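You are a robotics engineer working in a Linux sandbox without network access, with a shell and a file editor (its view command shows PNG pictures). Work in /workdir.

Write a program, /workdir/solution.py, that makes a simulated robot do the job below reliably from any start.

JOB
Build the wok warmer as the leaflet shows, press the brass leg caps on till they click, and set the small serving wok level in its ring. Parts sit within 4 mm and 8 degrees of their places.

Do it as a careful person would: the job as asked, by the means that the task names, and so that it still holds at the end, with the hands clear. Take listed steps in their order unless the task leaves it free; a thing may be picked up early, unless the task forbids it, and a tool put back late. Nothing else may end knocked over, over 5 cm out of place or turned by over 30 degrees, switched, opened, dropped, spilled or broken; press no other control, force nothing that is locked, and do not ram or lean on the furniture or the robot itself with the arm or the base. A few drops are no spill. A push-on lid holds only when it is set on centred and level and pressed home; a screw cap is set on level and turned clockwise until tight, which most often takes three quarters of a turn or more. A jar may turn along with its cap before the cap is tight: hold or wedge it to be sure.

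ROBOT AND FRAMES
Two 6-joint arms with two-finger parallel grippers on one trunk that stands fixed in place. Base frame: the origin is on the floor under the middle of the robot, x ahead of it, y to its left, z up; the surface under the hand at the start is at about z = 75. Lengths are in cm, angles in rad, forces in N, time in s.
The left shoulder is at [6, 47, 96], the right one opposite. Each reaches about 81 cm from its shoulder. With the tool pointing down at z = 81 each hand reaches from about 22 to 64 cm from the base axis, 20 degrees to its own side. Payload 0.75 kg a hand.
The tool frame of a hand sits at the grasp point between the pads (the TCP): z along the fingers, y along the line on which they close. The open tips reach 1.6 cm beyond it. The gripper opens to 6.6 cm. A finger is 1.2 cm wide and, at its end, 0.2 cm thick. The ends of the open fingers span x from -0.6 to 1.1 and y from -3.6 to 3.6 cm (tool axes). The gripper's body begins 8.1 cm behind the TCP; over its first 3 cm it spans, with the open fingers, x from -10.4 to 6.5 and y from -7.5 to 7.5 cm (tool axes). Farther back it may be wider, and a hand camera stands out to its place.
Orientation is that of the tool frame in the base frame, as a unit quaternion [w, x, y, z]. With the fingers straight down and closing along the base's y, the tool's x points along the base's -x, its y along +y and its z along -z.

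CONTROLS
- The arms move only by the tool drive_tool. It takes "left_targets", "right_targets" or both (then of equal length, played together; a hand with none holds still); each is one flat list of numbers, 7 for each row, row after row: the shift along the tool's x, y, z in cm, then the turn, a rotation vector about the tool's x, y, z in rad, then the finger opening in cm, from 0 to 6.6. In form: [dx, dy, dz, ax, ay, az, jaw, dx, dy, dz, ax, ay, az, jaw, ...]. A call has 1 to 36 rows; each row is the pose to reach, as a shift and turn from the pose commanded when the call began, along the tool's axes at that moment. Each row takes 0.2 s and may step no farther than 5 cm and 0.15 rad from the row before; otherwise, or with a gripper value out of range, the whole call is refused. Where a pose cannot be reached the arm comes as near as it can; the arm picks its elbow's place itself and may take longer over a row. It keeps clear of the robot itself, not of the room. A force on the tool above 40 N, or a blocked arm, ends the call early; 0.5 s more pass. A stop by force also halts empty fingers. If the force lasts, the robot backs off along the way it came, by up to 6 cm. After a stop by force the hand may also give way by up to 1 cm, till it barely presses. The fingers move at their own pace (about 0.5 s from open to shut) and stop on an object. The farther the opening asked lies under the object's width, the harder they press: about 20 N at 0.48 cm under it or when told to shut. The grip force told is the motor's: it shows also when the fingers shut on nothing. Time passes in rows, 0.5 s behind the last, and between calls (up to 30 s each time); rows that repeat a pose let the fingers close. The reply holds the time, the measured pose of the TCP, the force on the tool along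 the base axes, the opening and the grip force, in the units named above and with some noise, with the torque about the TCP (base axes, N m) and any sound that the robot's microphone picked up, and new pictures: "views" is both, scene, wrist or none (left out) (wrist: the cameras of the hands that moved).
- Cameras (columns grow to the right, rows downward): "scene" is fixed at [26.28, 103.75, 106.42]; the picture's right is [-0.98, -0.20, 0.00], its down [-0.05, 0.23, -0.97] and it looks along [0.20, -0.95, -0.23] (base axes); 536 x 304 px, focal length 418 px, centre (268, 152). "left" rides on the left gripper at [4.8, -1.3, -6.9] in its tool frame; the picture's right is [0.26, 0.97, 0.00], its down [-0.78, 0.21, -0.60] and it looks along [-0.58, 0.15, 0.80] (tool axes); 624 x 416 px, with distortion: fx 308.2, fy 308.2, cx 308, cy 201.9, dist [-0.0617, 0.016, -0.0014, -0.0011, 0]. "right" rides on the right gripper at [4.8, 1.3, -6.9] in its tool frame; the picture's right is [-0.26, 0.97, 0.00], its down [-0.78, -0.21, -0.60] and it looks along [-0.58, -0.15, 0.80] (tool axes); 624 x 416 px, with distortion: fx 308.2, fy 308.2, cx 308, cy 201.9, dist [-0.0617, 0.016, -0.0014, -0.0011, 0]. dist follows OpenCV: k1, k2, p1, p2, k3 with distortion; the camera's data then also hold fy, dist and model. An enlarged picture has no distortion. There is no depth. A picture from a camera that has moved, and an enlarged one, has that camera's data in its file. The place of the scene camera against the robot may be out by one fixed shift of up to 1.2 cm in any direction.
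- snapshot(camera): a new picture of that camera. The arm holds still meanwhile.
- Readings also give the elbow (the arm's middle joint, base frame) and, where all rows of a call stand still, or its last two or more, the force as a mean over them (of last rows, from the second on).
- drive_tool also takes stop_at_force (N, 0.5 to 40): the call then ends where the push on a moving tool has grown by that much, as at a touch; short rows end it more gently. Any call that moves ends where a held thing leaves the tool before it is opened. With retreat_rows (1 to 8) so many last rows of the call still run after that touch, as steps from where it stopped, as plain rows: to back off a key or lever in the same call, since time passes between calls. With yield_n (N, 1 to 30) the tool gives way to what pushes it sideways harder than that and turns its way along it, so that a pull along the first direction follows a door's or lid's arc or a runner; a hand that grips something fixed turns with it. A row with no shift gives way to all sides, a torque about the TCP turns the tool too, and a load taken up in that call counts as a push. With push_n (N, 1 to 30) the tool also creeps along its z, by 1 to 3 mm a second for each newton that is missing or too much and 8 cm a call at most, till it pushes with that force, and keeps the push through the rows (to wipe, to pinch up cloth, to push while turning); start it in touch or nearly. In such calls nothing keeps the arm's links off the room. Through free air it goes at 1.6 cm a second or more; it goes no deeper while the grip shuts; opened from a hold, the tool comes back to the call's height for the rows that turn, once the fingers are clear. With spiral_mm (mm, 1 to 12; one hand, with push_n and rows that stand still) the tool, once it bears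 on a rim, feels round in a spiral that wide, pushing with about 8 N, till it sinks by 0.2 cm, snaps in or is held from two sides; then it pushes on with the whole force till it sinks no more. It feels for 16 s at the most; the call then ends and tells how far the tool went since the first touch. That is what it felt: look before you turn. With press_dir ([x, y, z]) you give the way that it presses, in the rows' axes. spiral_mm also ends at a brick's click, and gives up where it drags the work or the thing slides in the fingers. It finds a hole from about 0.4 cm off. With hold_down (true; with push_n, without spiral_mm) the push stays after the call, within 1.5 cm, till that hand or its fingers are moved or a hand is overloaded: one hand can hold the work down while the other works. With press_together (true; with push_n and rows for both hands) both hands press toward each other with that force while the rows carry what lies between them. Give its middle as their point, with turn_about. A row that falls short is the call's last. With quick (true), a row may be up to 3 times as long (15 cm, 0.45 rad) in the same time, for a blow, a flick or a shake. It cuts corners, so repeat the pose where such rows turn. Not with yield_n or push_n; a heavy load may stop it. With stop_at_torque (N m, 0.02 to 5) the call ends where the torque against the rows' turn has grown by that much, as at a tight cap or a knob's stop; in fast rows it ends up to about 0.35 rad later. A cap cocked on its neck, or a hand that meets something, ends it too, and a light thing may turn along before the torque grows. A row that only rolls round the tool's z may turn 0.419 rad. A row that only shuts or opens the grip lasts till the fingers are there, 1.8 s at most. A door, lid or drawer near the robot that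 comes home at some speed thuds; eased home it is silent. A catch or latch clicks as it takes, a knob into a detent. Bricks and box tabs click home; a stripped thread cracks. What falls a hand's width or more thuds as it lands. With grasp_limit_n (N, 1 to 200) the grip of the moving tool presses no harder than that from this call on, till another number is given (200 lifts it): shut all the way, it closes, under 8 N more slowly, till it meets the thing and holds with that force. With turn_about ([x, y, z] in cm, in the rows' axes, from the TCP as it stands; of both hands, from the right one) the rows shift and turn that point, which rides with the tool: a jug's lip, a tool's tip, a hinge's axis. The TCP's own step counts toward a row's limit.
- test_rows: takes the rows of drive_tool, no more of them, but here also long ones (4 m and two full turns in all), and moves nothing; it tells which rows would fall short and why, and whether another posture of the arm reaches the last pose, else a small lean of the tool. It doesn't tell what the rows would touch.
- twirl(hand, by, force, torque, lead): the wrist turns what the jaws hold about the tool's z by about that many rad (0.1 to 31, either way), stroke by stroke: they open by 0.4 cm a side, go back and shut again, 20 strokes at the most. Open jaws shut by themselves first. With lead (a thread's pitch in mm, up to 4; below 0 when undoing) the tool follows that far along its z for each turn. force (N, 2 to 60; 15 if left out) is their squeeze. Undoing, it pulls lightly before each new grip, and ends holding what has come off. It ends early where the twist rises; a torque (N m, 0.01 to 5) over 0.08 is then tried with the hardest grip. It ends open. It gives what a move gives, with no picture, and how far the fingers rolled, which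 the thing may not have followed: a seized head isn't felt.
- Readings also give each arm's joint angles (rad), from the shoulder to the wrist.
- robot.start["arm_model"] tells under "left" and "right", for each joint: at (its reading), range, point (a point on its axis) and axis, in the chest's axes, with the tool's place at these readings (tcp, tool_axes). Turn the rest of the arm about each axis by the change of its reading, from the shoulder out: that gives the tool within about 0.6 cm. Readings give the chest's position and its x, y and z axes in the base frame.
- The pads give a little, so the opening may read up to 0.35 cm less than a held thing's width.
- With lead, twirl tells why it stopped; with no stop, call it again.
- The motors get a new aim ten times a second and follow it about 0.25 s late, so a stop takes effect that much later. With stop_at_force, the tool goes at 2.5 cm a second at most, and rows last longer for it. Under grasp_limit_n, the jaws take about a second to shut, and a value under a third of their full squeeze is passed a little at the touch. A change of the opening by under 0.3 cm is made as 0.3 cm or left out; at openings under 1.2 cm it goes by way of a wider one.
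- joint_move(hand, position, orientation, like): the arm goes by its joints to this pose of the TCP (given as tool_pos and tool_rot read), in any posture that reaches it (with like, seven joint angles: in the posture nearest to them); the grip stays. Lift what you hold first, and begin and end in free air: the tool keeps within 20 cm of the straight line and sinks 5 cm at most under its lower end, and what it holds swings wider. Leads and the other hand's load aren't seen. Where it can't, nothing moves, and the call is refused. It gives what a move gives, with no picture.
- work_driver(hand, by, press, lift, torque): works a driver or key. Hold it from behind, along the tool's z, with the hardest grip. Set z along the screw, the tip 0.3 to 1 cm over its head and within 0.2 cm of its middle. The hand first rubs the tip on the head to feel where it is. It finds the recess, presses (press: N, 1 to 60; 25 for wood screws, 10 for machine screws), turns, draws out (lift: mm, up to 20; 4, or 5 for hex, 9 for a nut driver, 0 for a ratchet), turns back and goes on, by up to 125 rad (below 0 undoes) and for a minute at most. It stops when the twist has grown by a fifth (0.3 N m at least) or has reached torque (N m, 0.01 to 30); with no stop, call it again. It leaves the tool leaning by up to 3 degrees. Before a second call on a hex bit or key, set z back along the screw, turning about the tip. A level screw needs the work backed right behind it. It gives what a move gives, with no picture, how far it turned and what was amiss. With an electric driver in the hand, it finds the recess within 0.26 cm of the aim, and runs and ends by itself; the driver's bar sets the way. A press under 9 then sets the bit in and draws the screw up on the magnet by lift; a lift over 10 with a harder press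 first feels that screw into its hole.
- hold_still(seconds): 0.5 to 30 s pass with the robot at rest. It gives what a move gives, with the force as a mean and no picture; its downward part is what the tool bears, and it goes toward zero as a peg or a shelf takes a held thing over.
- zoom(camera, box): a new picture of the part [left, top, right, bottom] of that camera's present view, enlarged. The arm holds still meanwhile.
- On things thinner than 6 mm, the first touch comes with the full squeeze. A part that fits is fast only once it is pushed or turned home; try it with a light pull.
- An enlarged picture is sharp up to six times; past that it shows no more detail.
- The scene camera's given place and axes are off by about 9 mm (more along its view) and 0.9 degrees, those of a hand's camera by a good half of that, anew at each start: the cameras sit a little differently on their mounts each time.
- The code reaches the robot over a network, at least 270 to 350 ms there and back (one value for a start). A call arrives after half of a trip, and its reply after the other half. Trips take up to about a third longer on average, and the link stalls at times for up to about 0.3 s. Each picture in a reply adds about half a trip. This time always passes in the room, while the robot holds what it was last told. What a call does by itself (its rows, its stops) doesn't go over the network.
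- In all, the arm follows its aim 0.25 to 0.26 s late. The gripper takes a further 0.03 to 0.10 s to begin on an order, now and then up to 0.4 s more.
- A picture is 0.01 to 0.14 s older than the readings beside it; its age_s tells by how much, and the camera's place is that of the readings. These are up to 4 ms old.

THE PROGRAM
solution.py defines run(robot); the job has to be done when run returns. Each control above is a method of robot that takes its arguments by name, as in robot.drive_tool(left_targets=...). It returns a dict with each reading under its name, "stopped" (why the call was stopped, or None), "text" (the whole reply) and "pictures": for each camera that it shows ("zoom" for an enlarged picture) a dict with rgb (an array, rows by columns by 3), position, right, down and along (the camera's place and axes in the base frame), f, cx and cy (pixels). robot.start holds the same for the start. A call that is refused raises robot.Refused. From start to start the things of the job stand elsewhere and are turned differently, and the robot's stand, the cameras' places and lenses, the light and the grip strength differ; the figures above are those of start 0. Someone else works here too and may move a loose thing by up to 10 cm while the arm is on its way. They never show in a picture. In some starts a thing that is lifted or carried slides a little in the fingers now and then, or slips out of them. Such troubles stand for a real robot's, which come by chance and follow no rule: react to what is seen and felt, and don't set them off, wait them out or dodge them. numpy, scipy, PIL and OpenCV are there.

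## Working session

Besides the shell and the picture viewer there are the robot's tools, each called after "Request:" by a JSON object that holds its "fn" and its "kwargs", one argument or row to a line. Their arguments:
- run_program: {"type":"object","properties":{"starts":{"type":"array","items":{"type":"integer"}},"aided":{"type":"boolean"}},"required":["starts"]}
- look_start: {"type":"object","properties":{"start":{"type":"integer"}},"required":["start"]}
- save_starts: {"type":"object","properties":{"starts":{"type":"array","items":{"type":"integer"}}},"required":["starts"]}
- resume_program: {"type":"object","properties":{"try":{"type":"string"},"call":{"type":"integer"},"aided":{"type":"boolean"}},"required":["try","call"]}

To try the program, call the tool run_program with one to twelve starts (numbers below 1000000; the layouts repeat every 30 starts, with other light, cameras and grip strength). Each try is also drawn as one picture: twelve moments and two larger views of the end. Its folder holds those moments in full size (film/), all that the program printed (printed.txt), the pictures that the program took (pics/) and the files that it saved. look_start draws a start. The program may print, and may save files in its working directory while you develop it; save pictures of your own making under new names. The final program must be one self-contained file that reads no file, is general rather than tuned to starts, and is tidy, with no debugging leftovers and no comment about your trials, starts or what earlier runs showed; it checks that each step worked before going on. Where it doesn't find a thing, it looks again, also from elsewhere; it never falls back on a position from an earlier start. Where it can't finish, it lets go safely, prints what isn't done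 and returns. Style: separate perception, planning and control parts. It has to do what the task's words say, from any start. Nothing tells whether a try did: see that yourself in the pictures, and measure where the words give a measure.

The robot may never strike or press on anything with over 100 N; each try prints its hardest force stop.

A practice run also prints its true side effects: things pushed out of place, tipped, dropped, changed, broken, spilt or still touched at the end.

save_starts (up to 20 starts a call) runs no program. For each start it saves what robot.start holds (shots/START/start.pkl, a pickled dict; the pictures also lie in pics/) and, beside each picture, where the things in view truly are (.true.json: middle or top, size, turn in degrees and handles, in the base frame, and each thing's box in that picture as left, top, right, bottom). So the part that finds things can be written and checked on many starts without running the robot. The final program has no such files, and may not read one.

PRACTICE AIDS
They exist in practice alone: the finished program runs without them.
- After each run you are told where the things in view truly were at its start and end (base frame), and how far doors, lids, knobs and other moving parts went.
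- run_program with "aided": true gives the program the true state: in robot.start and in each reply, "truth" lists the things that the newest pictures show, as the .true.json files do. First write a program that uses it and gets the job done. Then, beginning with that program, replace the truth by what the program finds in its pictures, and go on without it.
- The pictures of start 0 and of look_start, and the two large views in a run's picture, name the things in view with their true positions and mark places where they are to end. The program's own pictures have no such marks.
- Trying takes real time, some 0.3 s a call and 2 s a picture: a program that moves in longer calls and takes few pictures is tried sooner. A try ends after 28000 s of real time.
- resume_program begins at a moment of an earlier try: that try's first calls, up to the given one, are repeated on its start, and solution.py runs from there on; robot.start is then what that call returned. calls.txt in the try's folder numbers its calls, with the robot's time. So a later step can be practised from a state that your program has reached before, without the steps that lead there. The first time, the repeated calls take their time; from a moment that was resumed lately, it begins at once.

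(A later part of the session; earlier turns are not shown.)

```bash
cd /workdir; cat src/00_header.py src/10_geometry.py src/20_kinematics.py src/30_solids.py
```

```text
"""Builds the wok warmer as its leaflet shows, presses the leg caps on and sets the wok in its ring."""

from contextlib import suppress
from dataclasses import dataclass
from functools import cached_property, lru_cache
from itertools import islice

import cv2
import numpy as np
from scipy.spatial import ConvexHull, cKDTree
from scipy.spatial.transform import Rotation
# ----------------------------------------------------------------------------
# Geometry: poses are 4 x 4 matrices, lengths in cm, angles in rad
# ----------------------------------------------------------------------------

UP = np.array([0.0, 0.0, 1.0])


def unit(v):
    v = np.asarray(v, float)
    return v / (np.linalg.norm(v, axis=-1, keepdims=True) + 1e-12)


def wrap(angle, period=2 * np.pi):
    return (angle + period / 2) % period - period / 2


def heading(angle):
    return np.array([np.cos(angle), np.sin(angle), 0.0])


def azimuth(v):
    return np.arctan2(v[1], v[0])


def angle_between(a, b):
    return np.arccos(np.clip(unit(a) @ unit(b), -1, 1))


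def pose(position=(0, 0, 0), rotation=None):
    T = np.eye(4)
    T[:3, 3] = position
    if rotation is not None:
        T[:3, :3] = rotation
    return T


def shift(x=0.0, y=0.0, z=0.0):
    return pose((x, y, z))


def turn(vector):
    return pose(rotation=cv2.Rodrigues(np.asarray(vector, float))[0])


def turn_x(a):
    c, s = np.cos(a), np.sin(a)
    return np.array([[1, 0, 0, 0], [0, c, -s, 0], [0, s, c, 0], [0, 0, 0, 1.0]])


def turn_y(a):
    c, s = np.cos(a), np.sin(a)
    return np.array([[c, 0, s, 0], [0, 1, 0, 0], [-s, 0, c, 0], [0, 0, 0, 1.0]])


def turn_z(a):
    c, s = np.cos(a), np.sin(a)
    return np.array([[c, -s, 0, 0], [s, c, 0, 0], [0, 0, 1, 0], [0, 0, 0, 1.0]])


def rotation_vector(T):
    return Rotation.from_matrix(T[:3, :3]).as_rotvec()


def inverse(T):
    return pose(-T[:3, :3].T @ T[:3, 3], T[:3, :3].T)


def apply(T, points):
    """The points moved by a pose, or by each of an array of poses."""
    return np.asarray(points) @ np.swapaxes(T[..., :3, :3], -1, -2) + (T[:3, 3] if T.ndim == 2 else T[..., None, :3, 3])


def twisted(T, twist):
    """T shifted by twist[:3] and turned about its own origin by twist[3:], in base axes."""
    return pose(T[:3, 3] + twist[:3], turn(twist[3:])[:3, :3] @ T[:3, :3])


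def difference(T, origin):
    """The twist that takes `origin` to T."""
    return np.r_[T[:3, 3] - origin[:3, 3], rotation_vector(T @ inverse(origin))]


def level_distance(a, b):
    return np.linalg.norm(np.asarray(a)[..., :2] - np.asarray(b)[..., :2], axis=-1)


def turns_about_z(count):
    return np.array([turn_z(2 * np.pi * k / count) for k in range(count)])


def raised(T, height):
    return shift(z=height) @ T


def frame(position, z_axis, x_hint=(1.0, 0.0, 0.0)):
    """The pose with this z axis whose x axis lies nearest to the hint."""
    z = unit(z_axis)
    y = np.cross(z, x_hint)
    y = unit(y if np.linalg.norm(y) > 1e-6 else np.cross(z, (0.0, 1.0, 0.0)))
    return pose(position, np.stack([np.cross(y, z), y, z], 1))


def tilt_of(T):
    return angle_between(T[:3, 2], UP)


def yaw_of(T):
    return azimuth(T[:3, 0])


def tool_pose(position, facing, pitch=0.0):
    """A hand that points down, its camera looking toward `facing`, its tips swung ahead by `pitch`."""
    return pose(position) @ turn_z(facing) @ turn_y(np.pi - pitch)


def transfer(origin, point):
    """The matrix that restates a twist about `origin` as one about `point`."""
    A = np.eye(6)
    A[:3, 3:] = np.cross(np.eye(3), np.asarray(point) - origin).T
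    return A


def freedom(shifts, turns, axes=np.eye(4), pivot=None, origin=None):
    """Six twists of one standard deviation each, along and about `axes`; the turns go about `pivot`."""
    A = np.kron(np.eye(2), axes[:3, :3]) * np.r_[np.broadcast_to(shifts, 3), np.broadcast_to(turns, 3)]
    return A if pivot is None else transfer(pivot, origin) @ A


def circle(radius, count, centre=(0.0, 0.0, 0.0)):
    """Points of a level circle, with their tangents and outward normals."""
    angles = (np.arange(count) + 0.5) * 2 * np.pi / count
    outward = np.stack([np.cos(angles), np.sin(angles), 0 * angles], 1)
    return centre + radius * outward, np.cross(UP, outward), outward


def segment(a, b, count):
    """Points of a straight line, with their tangents."""
    a, b = np.asarray(a, float), np.asarray(b, float)
    return a + (b - a) * ((np.arange(count) + 0.5) / count)[:, None], np.tile(unit(b - a), (count, 1))


def grid(*axes):
    return np.stack(np.meshgrid(*axes, indexing="ij"), -1).reshape(-1, len(axes)).astype(float)


def thinned(points, count):
    return points[::len(points) // count + 1]


def straight(A, B, step=1.5):
    """Poses from A (left out) to B along a line."""
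    twist = difference(B, A)
    count = int(np.ceil(max(np.linalg.norm(twist[:3]) / step, np.linalg.norm(twist[3:]) / 0.08, 1e-6)))
    return np.array([twisted(A, twist * (k + 1) / count) for k in range(count)])
# ----------------------------------------------------------------------------
# Kinematics of one arm, and its calibration
# ----------------------------------------------------------------------------

class Kinematics:
    """Nominal chain of an arm plus the errors found by calibration.

    `errors` holds six joint offsets, a twist of the camera on the hand and a
    twist of the whole arm about the middle of the work area.
    """

    UPPER, ELBOW_OFFSET, FOREARM, HAND = 30.0, 5.955, 30.0, 19.97
    WORK_CENTRE = np.array([42.0, 0.0, 78.0])
    ERROR_SPREAD = np.array([0.02, 0.015, 0.015, 0.05, 0.04, 0.04,
                             0.4, 0.4, 0.4, 0.012, 0.012, 0.012,
                             0.6, 0.6, 0.6, 0.006, 0.006, 0.006])

    def __init__(self, side, start):
        model = start["arm_model"][side]
        self.sign = 1 if side == "right" else -1
        self.shoulder = np.array(model["point"][1]) + np.round(start["chest position"])
        self.low, self.high = np.delete(np.array(model["range"]), 2, 0).T
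        self.side = side
        self.given_mount = inverse(given_tool_pose(start, side)) @ given_camera_pose(start["pictures"][side])
        self.set_errors(np.zeros(18))

    def set_errors(self, errors):
        self.errors = np.array(errors, float)
        self.offsets = self.errors[:6]
        self.mount = twisted(self.given_mount, self.errors[6:12])
        centre = pose(self.WORK_CENTRE)
        self.placing = twisted(centre, self.errors[12:]) @ inverse(centre)

    def links(self, q):
        """The nominal frames behind each of the six joints."""
        s = self.sign
        waist = pose(self.shoulder) @ turn_z(s * q[0])
        upper = waist @ turn_y(q[1])
        fore = upper @ shift(self.ELBOW_OFFSET, 0, self.UPPER) @ turn_y(q[2])
        rolled = fore @ shift(z=self.FOREARM) @ turn_z(s * q[3])
        bent = rolled @ turn_y(q[4])
        return waist, upper, fore, rolled, bent, bent @ turn_z(s * q[5])

    def forward(self, q):
        return self.links(q)[-1] @ shift(z=self.HAND)

    def jacobian(self, q, point):
        """Motion of a point of the hand and turn of the hand for each joint (6 x 6)."""
        links = self.links(q)
        axes = np.array([T[:3, 1] if k in (1, 2, 4) else self.sign * T[:3, 2] for k, T in enumerate(links)])
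        origins = np.array([T[:3, 3] for T in links])
        return np.vstack([np.cross(axes, point - origins).T, axes.T])

    def backward(self, T):
        """Nominal joint angles (elbow up) for tool poses T (..., 4, 4); NaN beyond full stretch."""
        R = T[..., :3, :3]
        wrist = T[..., :3, 3] - self.HAND * R[..., 2] - self.shoulder
        x, y, z = wrist[..., 0], wrist[..., 1], wrist[..., 2]
        upper, crank = np.hypot(self.UPPER, self.ELBOW_OFFSET), np.arctan2(self.ELBOW_OFFSET, self.UPPER)
        cosine = (x * x + y * y + z * z - upper ** 2 - self.FOREARM ** 2) / (2 * upper * self.FOREARM)
        bend = np.arccos(np.where(np.abs(cosine) < 1, cosine, np.nan))
        waist = np.arctan2(y, x)
        lean = (np.arctan2(np.hypot(x, y), z) - crank
                - np.arctan2(self.FOREARM * np.sin(bend), upper + self.FOREARM * np.cos(bend)))
        cw, sw, cf, sf = np.cos(waist), np.sin(waist), np.cos(lean + bend + crank), np.sin(lean + bend + crank)
        forearm_axes = np.stack([np.stack([cw * cf, sw * cf, -sf], -1), np.stack([-sw, cw, 0 * cw], -1),
                                 np.stack([cw * sf, sw * sf, cf], -1)], -2)
        M = forearm_axes @ R
        return np.stack([self.sign * waist, lean, bend + crank,
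                         self.sign * np.arctan2(M[..., 1, 2], M[..., 0, 2]),
                         np.arccos(np.clip(M[..., 2, 2], -1, 1)),
                         self.sign * np.arctan2(M[..., 2, 1], -M[..., 2, 0])], -1)

    def tool(self, q):
        """Where the hand truly is at these joint readings."""
        return self.placing @ self.forward(q + self.offsets)

    def camera(self, q):
        return self.tool(q) @ self.mount

    def joints(self, T):
        """The joint readings at which the hand truly is at T."""
        return self.backward(inverse(self.placing) @ T) - self.offsets

    def joints_of_reply(self, reply):
        """Joint readings, sharpened with the finer reading of the tool's pose."""
        q = np.delete(reply[self.side + "_joint angles"], 2)
        T = self.forward(q)
        weights = np.repeat([1 / 0.01, 1 / 0.0006], 3)
        A = np.vstack([self.jacobian(q, T[:3, 3]) * weights[:, None], np.eye(6) / 0.0007])
        b = np.r_[difference(given_tool_pose(reply, self.side), T) * weights, np.zeros(6)]
        return q + np.linalg.lstsq(A, b, rcond=None)[0]

    def error_jacobian(self, q, point):
        """Motion of a point that rides with the camera, and its turn, for each of the errors (6 x 18)."""
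        tool_axes = np.kron(np.eye(2), self.tool(q)[:3, :3])
        return np.hstack([self.jacobian(q + self.offsets, apply(inverse(self.placing), point)),
                          transfer(self.camera(q)[:3, 3], point) @ tool_axes, transfer(self.WORK_CENTRE, point)])

    def slack(self, T):
        """How far (rad) the poses T are from a joint's end or a singular posture; below 0 is out of reach."""
        q = self.joints(T)
        margins = np.concatenate([q - self.low, self.high - q, q[..., 2:3] - 0.3, q[..., 4:5] - 0.25,
                                  2.2 - np.abs(q[..., 3:4]), 1.45 - np.abs(q[..., :1]), 2.5 - q[..., 2:3]], -1)
        return np.nan_to_num(margins.min(-1), nan=-1.0)


def given_camera_pose(picture):
    u, _, v = np.linalg.svd(np.array([picture["right"], picture["down"], picture["along"]], float).T)
    return pose(picture["position"], u @ v)


def given_tool_pose(reply, side):
    w, x, y, z = reply[side + "_tool_rot"]
    return pose(reply[side + "_tool_pos"], Rotation.from_quat([x, y, z, w]).as_matrix())
# ----------------------------------------------------------------------------
# Solids: what can be touched, and what hides other things from a camera
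# ----------------------------------------------------------------------------

class Hull:
    """The convex solid round some corners."""

    def __init__(self, corners):
        self.corners = np.asarray(corners, float)
        bevels = unit([d for d in grid(*[(-1, 0, 1)] * 3) if 0 < np.abs(d).sum() < 3])
        normals = np.unique(np.vstack([ConvexHull(self.corners).equations[:, :3], bevels]).round(3) + 0.0, axis=0)
        self.normals, self.limits = normals, (self.corners @ normals.T).max(0)

    def distance(self, points):
        return (points @ self.normals.T - self.limits).max(-1)

    def hides(self, eye, points, margin=0.0):
        at_eye = self.normals @ eye - self.limits - margin
        at_points = points @ self.normals.T - self.limits - margin
        crossing = at_eye / (at_eye - at_points + 1e-12)
        enters = np.where(at_eye > 0, np.where(at_points < 0, crossing, 2.0), 0.0).max(-1)
        leaves = np.where((at_eye <= 0) & (at_points > 0), crossing, 1.0).min(-1)
        return enters < leaves

    def surface(self, spacing):
        low, high = self.corners.min(0), self.corners.max(0)
        points = grid(*[np.linspace(a, b, int((b - a) / spacing) + 2) for a, b in zip(low, high)])
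        return points[np.abs(self.distance(points)) < 0.01]


def box(x, y, z):
    return Hull(grid(x, y, z))


class Lathe:
    """A solid turned about z from a closed profile of (radius, height), listed anticlockwise."""

    def __init__(self, *profile):
        self.starts = np.array(profile, float)
        self.steps = np.roll(self.starts, -1, 0) - self.starts
        self.normals = unit(self.steps[:, ::-1] * (1, -1))

    def hides(self, eye, points, margin=0.0):
        rays = unit(eye - points)
        (r, z), (dr, dz) = self.starts.T, self.steps.T
        reach, slope = dz * r + dr * (points[:, 2:] - z), dr * rays[:, 2:]
        a = dz ** 2 * (rays[:, :2] ** 2).sum(1, keepdims=True) - slope ** 2
        b = dz ** 2 * (points[:, :2] * rays[:, :2]).sum(1, keepdims=True) - reach * slope
        c = dz ** 2 * (points[:, :2] ** 2).sum(1, keepdims=True) - reach ** 2
        root = np.sqrt(np.maximum(b * b - a * c, 0))
        t = np.stack([-b - root, -b + root]) / np.where(np.abs(a) < 1e-12, 1e-12, a)
        hits = points[:, None] + t[..., None] * rays[:, None]
        offsets = np.stack([np.hypot(hits[..., 0], hits[..., 1]), hits[..., 2]], -1) - self.starts
        along = (offsets * self.steps).sum(-1) / (self.steps ** 2).sum(-1)
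        on_face = (np.abs((offsets * self.normals).sum(-1)) < 1e-3) & (along >= 0) & (along <= 1)
        return (on_face & (t > 0.04) & (t < np.linalg.norm(eye - points, axis=1)[:, None])).any((0, 2))

    def surface(self, spacing):
        rings = [start + step * k for start, step in zip(self.starts, self.steps)
                 for k in np.linspace(0, 1, int(np.linalg.norm(step) / spacing) + 1, endpoint=False)]
        return np.vstack([circle(r, int(2 * np.pi * r / spacing) + 4, (0, 0, z))[0] for r, z in rings])

    def outline(self, eye, spacing):
        """Creases and contours as (points, tangents, outward normals, whether it is a contour)."""
        found = []
        for k, ((r, z), (dr, dz), after) in enumerate(zip(self.starts, self.steps, self.normals)):
            before = self.normals[k - 1]
            if r > 0:
                points, tangents, outward = circle(r, max(int(2 * np.pi * r / spacing), 14), (0, 0, z))
                first, second = (n[0] * outward + n[1] * UP for n in (before, after))
                front = [((eye - points) * n).sum(1) > 0 for n in (first, second)]
                convex = before[0] * after[1] - before[1] * after[0] > 0
                contour = (front[0] != front[1]) & convex
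                keep = contour | (front[0] & front[1] & (before @ after < 0.85))
                found.append([a[keep] for a in (points, tangents, unit(first + second), contour)])
            lever = after[0] * np.hypot(eye[0], eye[1])
            height = after @ (r, z - eye[2])
            if abs(height) < abs(lever) and r + dr / 2 > 0 and after[0] > 0:
                count = int(np.hypot(dr, dz) / spacing) + 1
                for side in (-1, 1):
                    outward = heading(azimuth(eye) + side * np.arccos(height / lever))
                    ends = r * outward + z * UP, (r + dr) * outward + (z + dz) * UP
                    found.append([*segment(*ends, count), np.tile(after[0] * outward + after[1] * UP, (count, 1)),
                                  np.ones(count, bool)])
        points, tangents, normals, contour = (np.concatenate(a) for a in zip(*found))
        seen = ~self.hides(eye, points + 0.02 * normals)
        return points[seen], tangents[seen], normals[seen], contour[seen]


class Hand:
    """The gripper's shape in its tool frame. The middle of the fingertips is not quite on the tool's axis."""

    TIP_X, TIP_Z, WIDEST = 0.35, 1.63, 6.6
    FINGER = Hull(np.vstack([grid((-0.17, 0.87), (-0.07, 0.08), (TIP_Z,)), grid((-2.9, 2.0), (0.45, 2.2), (-3.3,)),
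                             grid((-3.2, 3.0), (0.6, 2.7), (-4.8,)), grid((-2.2, 2.2), (0.6, 3.0), (-7.4,))]))
    BODY = (box((-2.2, 2.2), (-7.6, 7.6), (-9.9, -7.3)), box((-2.6, 2.6), (-2.6, 2.6), (-22.0, -9.9)),
            box((-10.5, -2.0), (-3.2, 3.2), (-13.6, -9.4)))
    CAMERA = box((2.0, 6.7), (-2.6, 2.6), (-9.4, -6.9))
    MIRROR = np.diag([1.0, -1.0, 1.0, 1.0])

    @classmethod
    def fingers(cls, opening):
        return [(side @ shift(y=opening / 2), cls.FINGER) for side in (np.eye(4), cls.MIRROR)]

    @classmethod
    def solids(cls, opening):
        return cls.fingers(opening) + [(np.eye(4), hull) for hull in (*cls.BODY, cls.CAMERA)]

    @classmethod
    def corners(cls, opening):
        return np.vstack([apply(place, hull.corners) for place, hull in cls.solids(opening)])


def moved(T, solids):
    return [(T @ place, solid) for place, solid in solids]


def hidden(solids, eye, points, margin=0.0):
    result = np.zeros(len(points), bool)
    for place, solid in solids:
        back = inverse(place)
        result |= solid.hides(apply(back, eye), apply(back, points), margin)
    return result
```

```bash
cd /workdir; cat src/60_control.py src/70_world.py
```

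```text
# ----------------------------------------------------------------------------
# Control: moving soft, rubbing joints to where they are wanted
# ----------------------------------------------------------------------------

class Trouble(Exception):
    """A step did not go as planned and has to be looked at afresh."""


class Arm:
    """One arm. `aim` is what the motors are told; friction leaves each joint a `BAND` behind it."""

    BAND = np.array([3.0, 13.0, 7.5, 3.0, 3.5, 3.0]) * 1e-3
    STIFFNESS = np.array([43.0, 265.0, 227.0, 10.4, 37.0, 10.4]) * 100  # N cm per rad

    def __init__(self, rig, side):
        self.rig, self.side = rig, side
        self.chain = Kinematics(side, rig.robot.start)
        self.first_picture = rig.robot.start["pictures"][side]
        self.read(rig.robot.start)
        self.aim, self.way = self.q.copy(), np.zeros(6)
        self.jaw = Hand.WIDEST

    def read(self, reply):
        self.q = self.chain.joints_of_reply(reply)
        self.opening = reply[self.side + "_width"]
        self.force = np.array(reply.get(self.side + "_mean force", reply[self.side + "_wrist_force"]))

    @property
    def pose(self):
        return self.chain.tool(self.q)

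    def rows_needed(self, a, b):
        step = difference(self.chain.forward(b), self.chain.forward(a))
        return max(np.linalg.norm(step[:3]) / 4.2, np.linalg.norm(step[3:]) / 0.115, np.abs(b - a).max() / 0.16)

    def send(self, aims, rests=1, **options):
        """Plays joint aims as rows of drive_tool; tells why it ended early, or None."""
        rows, last = [], self.aim
        for aim in aims:
            count = max(int(np.ceil(self.rows_needed(last, aim))), 1)
            rows += [last + (aim - last) * (k + 1) / count for k in range(count)]
            last = aim
        rows += [last] * rests
        while rows:
            origin, targets = inverse(self.chain.forward(self.aim)), []
            for aim in rows[:36]:
                step = origin @ self.chain.forward(aim)
                if np.linalg.norm(rotation_vector(step)) > 2.0:
                    break
                targets.append([*step[:3, 3], *rotation_vector(step), self.jaw])
            reply = self.rig.call("drive_tool", **{self.side + "_targets": np.ravel(targets).tolist()}, **options)
            self.aim, rows = rows[len(targets) - 1], rows[len(targets):]
            if reply["stopped"] or "out of reach" in reply["text"]:
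                self.aim, self.way = self.q.copy(), np.zeros(6)
                return reply["stopped"] or "out of reach"
        return None

    def follow(self, path, pace=1.0, rests=1, free=True, **options):
        """Takes the joints through `path`, leading each by its friction.

        `pace` is the share of the top speed, for all or for each point. After a `free` move, what is left
        between aim and joint is taken as the motors' own error, and the next move starts from it.
        """
        start, last, aim, aims = self.q, self.q, self.aim, []
        for q, speed in zip(path, np.broadcast_to(pace, len(path))):
            moving = np.abs(q - last) > 0.0008
            self.way = np.where(moving, np.sign(q - last), self.way)
            count = max(int(np.ceil(self.rows_needed(last, q) / speed)), 1)
            aims += [np.where(moving, last + (q - last) * (k + 1) / count + self.way * self.BAND, aim) for k in range(count)]
            last, aim = np.where(moving, q, last), aims[-1]
        stopped = self.send(aims, rests, **options)
        if free and not stopped:
            slid = (np.abs(self.q - start) > 0.002) & (last != start)
            self.aim = np.where(slid, self.q + self.way * self.BAND, np.clip(self.aim, self.q - self.BAND, self.q + self.BAND))
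        return stopped

    def move(self, path, pace=1.0, rests=1, **options):
        """Follows a path through free air."""
        stopped = self.follow(path, pace, rests, **options)
        miss = np.linalg.norm(self.pose[:3, 3] - self.chain.tool(path[-1])[:3, 3])
        if stopped or miss > 2.0:
            raise Trouble(f"the {self.side} arm did not arrive ({stopped or 'held back'})")

    def joints_near(self, T, point, lever):
        """Joints that bring a point of the hand to its place at pose T, turning no big joint back by a hair.

        A wrong turn of the hand counts as much as the shift that it makes at the end of `lever`.
        """
        here = apply(self.pose, point)
        weights = np.repeat([1, lever], 3) / 0.02
        error = weights * np.r_[apply(T, point) - here, difference(T, self.pose)[3:]]
        J = weights[:, None] * self.chain.jacobian(self.q + self.chain.offsets, here)
        usable = np.ones(6, bool)
        for _ in range(3):
            step = np.linalg.lstsq(np.vstack([J * usable, np.eye(6) / 0.1]), np.r_[error, np.zeros(6)], rcond=None)[0]
            usable[:3] &= ~((step * self.way < 0) & (np.abs(step) < (0.003, 0.012, 0.012, 0, 0, 0)))[:3]
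        return self.q + step * usable

    def creep(self, T, point, lever=3.3, free=True):
        """A short and exact move, too slow to set the arm swinging."""
        q = self.joints_near(T, point, lever)
        self.follow([q], pace=min(0.12, self.rows_needed(self.q, q) / 3.5 + 1e-6), rests=0, free=free)

    def settle(self, T, point, lever=3.3, within=0.09, blocked=np.inf):
        """Creeps until a point of the hand is at its place, unless it stays `blocked` far off; tells how far off it is."""
        for _ in range(3):
            self.creep(T, point, lever)
            miss = np.linalg.norm(apply(self.pose, point) - apply(T, point))
            if not within < miss < blocked:
                break
        return miss

    def slide(self, T, pace=0.3):
        """A straight move."""
        poses = straight(self.pose, T)
        if self.chain.slack(poses).min() < -0.05:
            raise Trouble(f"the {self.side} arm can't reach so far")
        self.move(self.chain.joints(poses), pace, rests=0)

    def strain(self, force):
        """How far the aims have to lie beyond the joints for the hand to push with this force."""
        return force @ self.chain.jacobian(self.q, self.chain.forward(self.q)[:3, 3])[:3] / self.STIFFNESS

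    def push(self, T, force, rows=3):
        """Holds the hand to the pose T while it pushes with a force."""
        aim = self.chain.joints(T) + self.strain(force)
        self.way = np.sign(aim - self.q)
        return self.send(np.linspace(self.aim, aim + self.way * self.BAND, rows + 1)[1:])

    def relax(self):
        """Stops pushing: no aim is left farther from its joint than friction holds."""
        eased = np.clip(self.aim, self.q - self.BAND, self.q + self.BAND)
        if np.abs(eased - self.aim).max() > 0.001:
            self.send(np.linspace(self.aim, eased, 5)[1:])

    def grip(self, opening):
        self.jaw = float(np.clip(opening, 0, Hand.WIDEST))
        self.send([self.aim])


class Rig:
    """The robot: both arms and their cameras."""

    def __init__(self, robot):
        self.robot = robot
        self.left, self.right = Arm(self, "left"), Arm(self, "right")
        self.arms = (self.left, self.right)
        self.reply, self.clicks = robot.start, 0

    def other(self, arm):
        return self.right if arm is self.left else self.left

    def call(self, name, **arguments):
        self.reply = getattr(self.robot, name)(**arguments)
        self.clicks += any(sound in str(self.reply.get("heard")) for sound in ("snap", "click"))
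        if "left_tool_pos" in self.reply:
            for arm in self.arms:
                arm.read(self.reply)
        return self.reply

    def view(self, arm, picture, margin):
        other = self.other(arm)
        return View(picture, arm.chain.camera(arm.q), moved(arm.pose, Hand.fingers(arm.opening)),
                    moved(other.pose, Hand.solids(other.opening)), margin)

    def look(self, arm, margin=0.08):
        arm.send([], rests=1, views="wrist")
        return self.view(arm, self.reply["pictures"][arm.side], margin)

    def enlarge(self, arm, points, border):
        """A picture of just that part of the arm's view in which these points lie, with a border (cm) round them."""
        whole = self.view(arm, arm.first_picture, 0.0)
        pixels = np.clip(whole.project(points), 0, whole.size)
        half = np.ptp(pixels, axis=0) / 2 + whole.focal * border / np.linalg.norm(points.mean(0) - whole.eye)
        half = np.clip((half / whole.size).max(), 1 / 12, 1 / 2) * whole.size
        centre = np.clip((pixels.min(0) + pixels.max(0)) / 2, half, whole.size - half)
        picture = self.call("zoom", camera=arm.side, box=np.r_[centre - half, centre + half].astype(int).tolist())["pictures"]["zoom"]
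        view = self.view(arm, picture, 0.08)
        swing = inverse(arm.chain.forward(arm.q) @ arm.chain.given_mount) @ given_camera_pose(picture)
        view.camera = view.camera @ pose(rotation=swing[:3, :3])
        return view
# ----------------------------------------------------------------------------
# Planning: what is where, and paths that keep clear of it
# ----------------------------------------------------------------------------

@dataclass(eq=False)
class Thing:
    shape: Shape
    pose: np.ndarray
    mounted: bool = False
    studied: bool = False  # whether a close look has shown which way up it lies
    lost: bool = False  # whether it has turned out not to be at its pose

    @property
    def centre(self):
        return apply(self.pose, self.shape.middle)

    @property
    def cloud(self):
        return apply(self.pose, self.shape.cloud)

    @property
    def solids(self):
        return moved(self.pose, self.shape.solids)


@dataclass
class Place:
    """Where a part may be set down, in the frame of the base if that is given. It first meets its counterpart `mouth` above that."""

    local: np.ndarray
    mouth: float = 0.0
    base: Thing = None

    @property
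    def pose(self):
        return self.base.pose @ self.local if self.base else self.local


@dataclass
class Hold:
    """A thing in a hand."""

    arm: Arm
    thing: Thing
    grips: "Grips"
    in_hand: np.ndarray  # the thing's pose in the tool's frame
    origin: Place
    deliveries: int = 0  # how often the hand has set out with it

    def follow(self):
        self.thing.pose = self.arm.pose @ self.in_hand


class World:
    """The things found so far. Until the table has been surveyed, all below `unknown_top` counts as taken."""

    def __init__(self):
        self.things, self.boards = [], []
        self.base = self.hold = None
        self.clutter = np.zeros((0, 3))
        self.unknown_top = TABLE + 12.0
        self.front, self.back, self.right, self.left = 22.0, 74.0, -65.0, 65.0

    def all_of(self, shape):
        return [thing for thing in self.things if thing.shape is shape]

    def loose(self, shape):
        return [thing for thing in self.all_of(shape) if not thing.mounted]

    def is_loaded(self, arm):
        return self.hold is not None and self.hold.arm is arm

    def forget_parts(self):
        self.things, self.boards, self.unknown_top = [self.base], [], TABLE + 12.0

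    def contains(self, points):
        return ((points[:, :2] > (self.front - 1, self.right)) & (points[:, :2] < (self.back, self.left))).all(1)

    def place_base(self, T):
        """Moves the base, and all that is mounted on it."""
        if self.base is None:
            self.base = Thing(BASE, T, mounted=True)
            self.things.append(self.base)
        back, self.base.lost = np.linalg.inv(self.base.pose), False
        for thing in self.things:
            if thing.mounted:
                thing.pose = T @ back @ thing.pose

    def assembly(self):
        if self.base is None:
            return BASE
        return Assembly([(inverse(self.base.pose) @ thing.pose, thing.shape) for thing in self.things if thing.mounted], (BASE, LEG, RING))

    def fit_base(self, view, guess, twists):
        loose = [solid for thing in self.things if not thing.mounted for solid in thing.solids]
        return fit_shape(self.assembly(), [view], guess, twists, loose)

    def floor(self, points, margin=0.0):
        heights = np.full(points.shape[:-1], TABLE)
        for board in self.boards:
            local = apply(inverse(board.pose), points)
            heights[(np.abs(local[..., :2]) < board.shape.half + margin).all(-1)] = TABLE + Board.THICKNESS
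        if self.base:
            on_base = np.linalg.norm(points[..., :2] - self.base.pose[:2, 3], axis=-1) < Base.RADIUS + margin
            heights[on_base] = TABLE + Base.FLOOR
        return heights

    def terrain(self, centre, reach, *left_out):
        """A function that tells the height of what lies at points within reach of the centre."""
        cell, corner = 0.25, centre[:2] - reach
        count = int(2 * reach / cell)

        def cells(points):
            return tuple(np.moveaxis(np.clip(np.round((points[..., :2] - corner) / cell), 0, count - 1).astype(int), -1, 0))

        floor = self.floor(grid(*[c + cell * np.arange(count) for c in corner], (0,))).reshape(count, count)
        points, tops = self.obstacles(*left_out).points, np.zeros((count, count))
        np.maximum.at(tops, cells(points), points[:, 2])
        heights = np.maximum(floor, cv2.morphologyEx(tops, cv2.MORPH_CLOSE, np.ones((3, 3))))
        return lambda points: heights[cells(points)]

    def solids(self, *left_out):
        return [solid for thing in self.things + self.boards if thing not in left_out for solid in thing.solids]

    def has_room_for(self, thing):
        """Whether nothing that is known already takes up the middle of this thing."""
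        blocks = [(place, solid) for place, solid in self.solids(thing) if isinstance(solid, Hull)]
        return (all(solid.distance(apply(inverse(place), thing.centre)) > -0.15 for place, solid in blocks)
                and all(np.linalg.norm(other.centre - thing.centre) > 1.2 for other in self.all_of(thing.shape) if other is not thing))

    def obstacles(self, *left_out):
        return Obstacles(self, [self.clutter] + [thing.cloud for thing in self.things + self.boards if thing not in left_out])


class Obstacles:
    """Distances from a hand, or from what it holds, to the things of the world as they lie now."""

    FAR = 2.5

    def __init__(self, world, clouds):
        self.world = world
        self.points = np.vstack([np.zeros((1, 3))] + clouds)
        self.tree = cKDTree(self.points)
        self.top = self.points[:, 2].max()

    def over_floor(self, points):
        """From sets of points (..., n, 3) to the floor, to what leans at the back and to the robot's trunk."""
        floor = np.maximum(self.world.floor(points, 0.1), self.world.unknown_top)
        back = self.world.back + 0.25 * (points[..., 2] - TABLE) - points[..., 0]
        return np.minimum(np.minimum(points[..., 2] - floor, back), points[..., 0] - 14.0).min(-1)

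    def gap(self, T, solids):
        """From solids that ride with the pose T to the nearest thing."""
        gap = self.FAR
        for place, hull in moved(T, solids):
            corners = apply(place, hull.corners)
            low, high = corners.min(0) - gap, corners.max(0) + gap
            if low[2] < self.top:
                near = self.points[((self.points > low) & (self.points < high)).all(1)]
                gap = hull.distance(apply(inverse(place), near)).min(initial=gap)
        return gap

    def hand(self, T, opening):
        return min(self.over_floor(apply(T, Hand.corners(opening))), self.gap(T, Hand.solids(opening)))

    def load(self, points):
        near = points[points[:, 2] < self.top + self.FAR]
        gap = self.tree.query(near, distance_upper_bound=self.FAR)[0].min(initial=self.FAR)
        return min(self.over_floor(points), gap)


HAND_BALLS = np.array([(0, 0, -0.5, 4.2), (0, 4, -5, 3.6), (0, -4, -5, 3.6), (0, 5.5, -8.6, 3.2), (0, -5.5, -8.6, 3.2),
                       (4.6, 0, -8.2, 3.0), (-7, 0, -11.5, 4.6), (0, 0, -11, 4.0), (0, 0, -16, 4.5)])


def arm_balls(chain, q):
    """Balls (x, y, z, radius) that wrap an arm."""
    links = chain.links(q)
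    shoulder, elbow, wrist = (links[k][:3, 3] for k in (1, 2, 3))
    return np.vstack([np.c_[apply(links[5] @ shift(z=chain.HAND), HAND_BALLS[:, :3]), HAND_BALLS[:, 3]],
                      np.c_[np.linspace(shoulder, elbow, 5), np.full(5, 6.5)],
                      np.c_[np.linspace(elbow, wrist, 6)[1:], np.full(5, 5.0)]])


def balls_gap(a, b):
    return (np.linalg.norm(a[:, None, :3] - b[:, :3], axis=-1) - a[:, None, 3] - b[:, 3]).min()


def view_pose(chain, target, distance, facing, pitch, pixel=(310, 115)):
    """The pose of a hand whose camera has the target at this distance and pixel."""
    T = tool_pose((0, 0, 0), facing, pitch)
    ray = unit([pixel[0] - 308, pixel[1] - 202, 308])
    return pose(target - apply(T @ chain.mount, ray * distance)) @ T


class Router:
    """Paths for one arm, with its load if it has one, past the things and the other arm."""

    MARGIN = 1.2

    def __init__(self, world, arm):
        other, hold = arm.rig.other(arm), world.hold
        self.arm, self.chain, self.other, self.load = arm, arm.chain, arm_balls(other.chain, other.q), None
        if hold:
            hold.follow()
        if world.is_loaded(arm):
            self.obstacles, self.load = world.obstacles(hold.thing), apply(hold.in_hand, thinned(hold.thing.shape.cloud, 400))
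        else:
            self.obstacles = world.obstacles()

    def clearance(self, q):
        T = self.chain.tool(q)
        gap = min(self.obstacles.hand(T, max(self.arm.opening, self.arm.jaw)), balls_gap(arm_balls(self.chain, q), self.other) - 1.5)
        return gap if self.load is None else min(gap, self.obstacles.load(apply(T, self.load)))

    def allows(self, T):
        return self.chain.slack(T) > 0.02 and self.clearance(self.chain.joints(T)) > self.MARGIN

    def doorway(self, T, way, least):
        """The nearest pose, at least so far from T along `way` if the arm reaches so far, at which the hand is in the clear."""
        distances = np.r_[np.arange(0, least, 0.5), least + np.arange(9) * 1.5]
        poses = np.array([pose(distance * way) @ T for distance in distances])
        slack = self.chain.slack(poses)
        reached = np.logical_and.accumulate(slack > min(slack[0] - 0.01, 0.02)).sum()
        poses = poses[min((distances < least).sum(), reached - 1):reached]
        gaps = [min(self.clearance(q), self.MARGIN) for q in self.chain.joints(poses)]
        return poses[np.argmax(gaps)]

    def is_clear(self, a, b):
        """Whether the joints can go from a to b; close to the ends it may be as tight as they are."""
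        count = int(3 * self.arm.rows_needed(a, b)) + 2
        steps = np.linspace(a, b, count + 1)
        ends = [(self.chain.tool(q)[:3, 3], self.clearance(q) - 0.15) for q in (a, b)]
        for k in sorted(range(1, count), key=lambda k: -(k & -k)):
            position = self.chain.tool(steps[k])[:3, 3]
            needed = min(self.MARGIN, *(gap + 0.1 * np.linalg.norm(position - end) for end, gap in ends))
            if self.clearance(steps[k]) < needed:
                return False
        return True

    def above(self, q, height):
        """Joints of a pose higher by `height`, drawn toward the shoulder as far as that needs."""
        T = self.chain.tool(q)
        inward = unit((self.chain.shoulder - T[:3, 3]) * (1, 1, 0))
        for drawn in (0, 2, 4, 7, 11):
            higher = pose(height * UP + drawn * inward) @ T
            if self.chain.slack(higher) > 0.02:
                return self.chain.joints(higher)
        return q

    def route(self, goal):
        """Joint waypoints to the pose `goal`, or None."""
        a, b = self.arm.q, self.chain.joints(goal)
        for rise, fall in ((0, 0), (4, 0), (0, 4), (4, 4), (9, 4), (4, 9), (9, 9), (15, 9), (9, 15), (16, 16)):
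            stops = [a] + [self.above(q, h) for q, h in ((a, rise), (b, fall)) if h] + [b]
            if all(self.is_clear(p, q) for p, q in zip(stops, stops[1:])):
                return stops[1:]
        home = self.chain.joints(rest_pose(self.chain))
        for rise, fall in ((0, 0), (6, 6), (14, 14)):
            stops = [a, self.above(a, rise), home, self.above(b, fall), b]
            if all(self.is_clear(p, q) for p, q in zip(stops, stops[1:])):
                return stops[1:]
        return None


def rest_pose(chain):
    return tool_pose((34, -chain.sign * 36, 103), chain.sign * 0.4, 0.2)


def is_parked(arm):
    return np.linalg.norm(difference(arm.pose, rest_pose(arm.chain))) < 3
```

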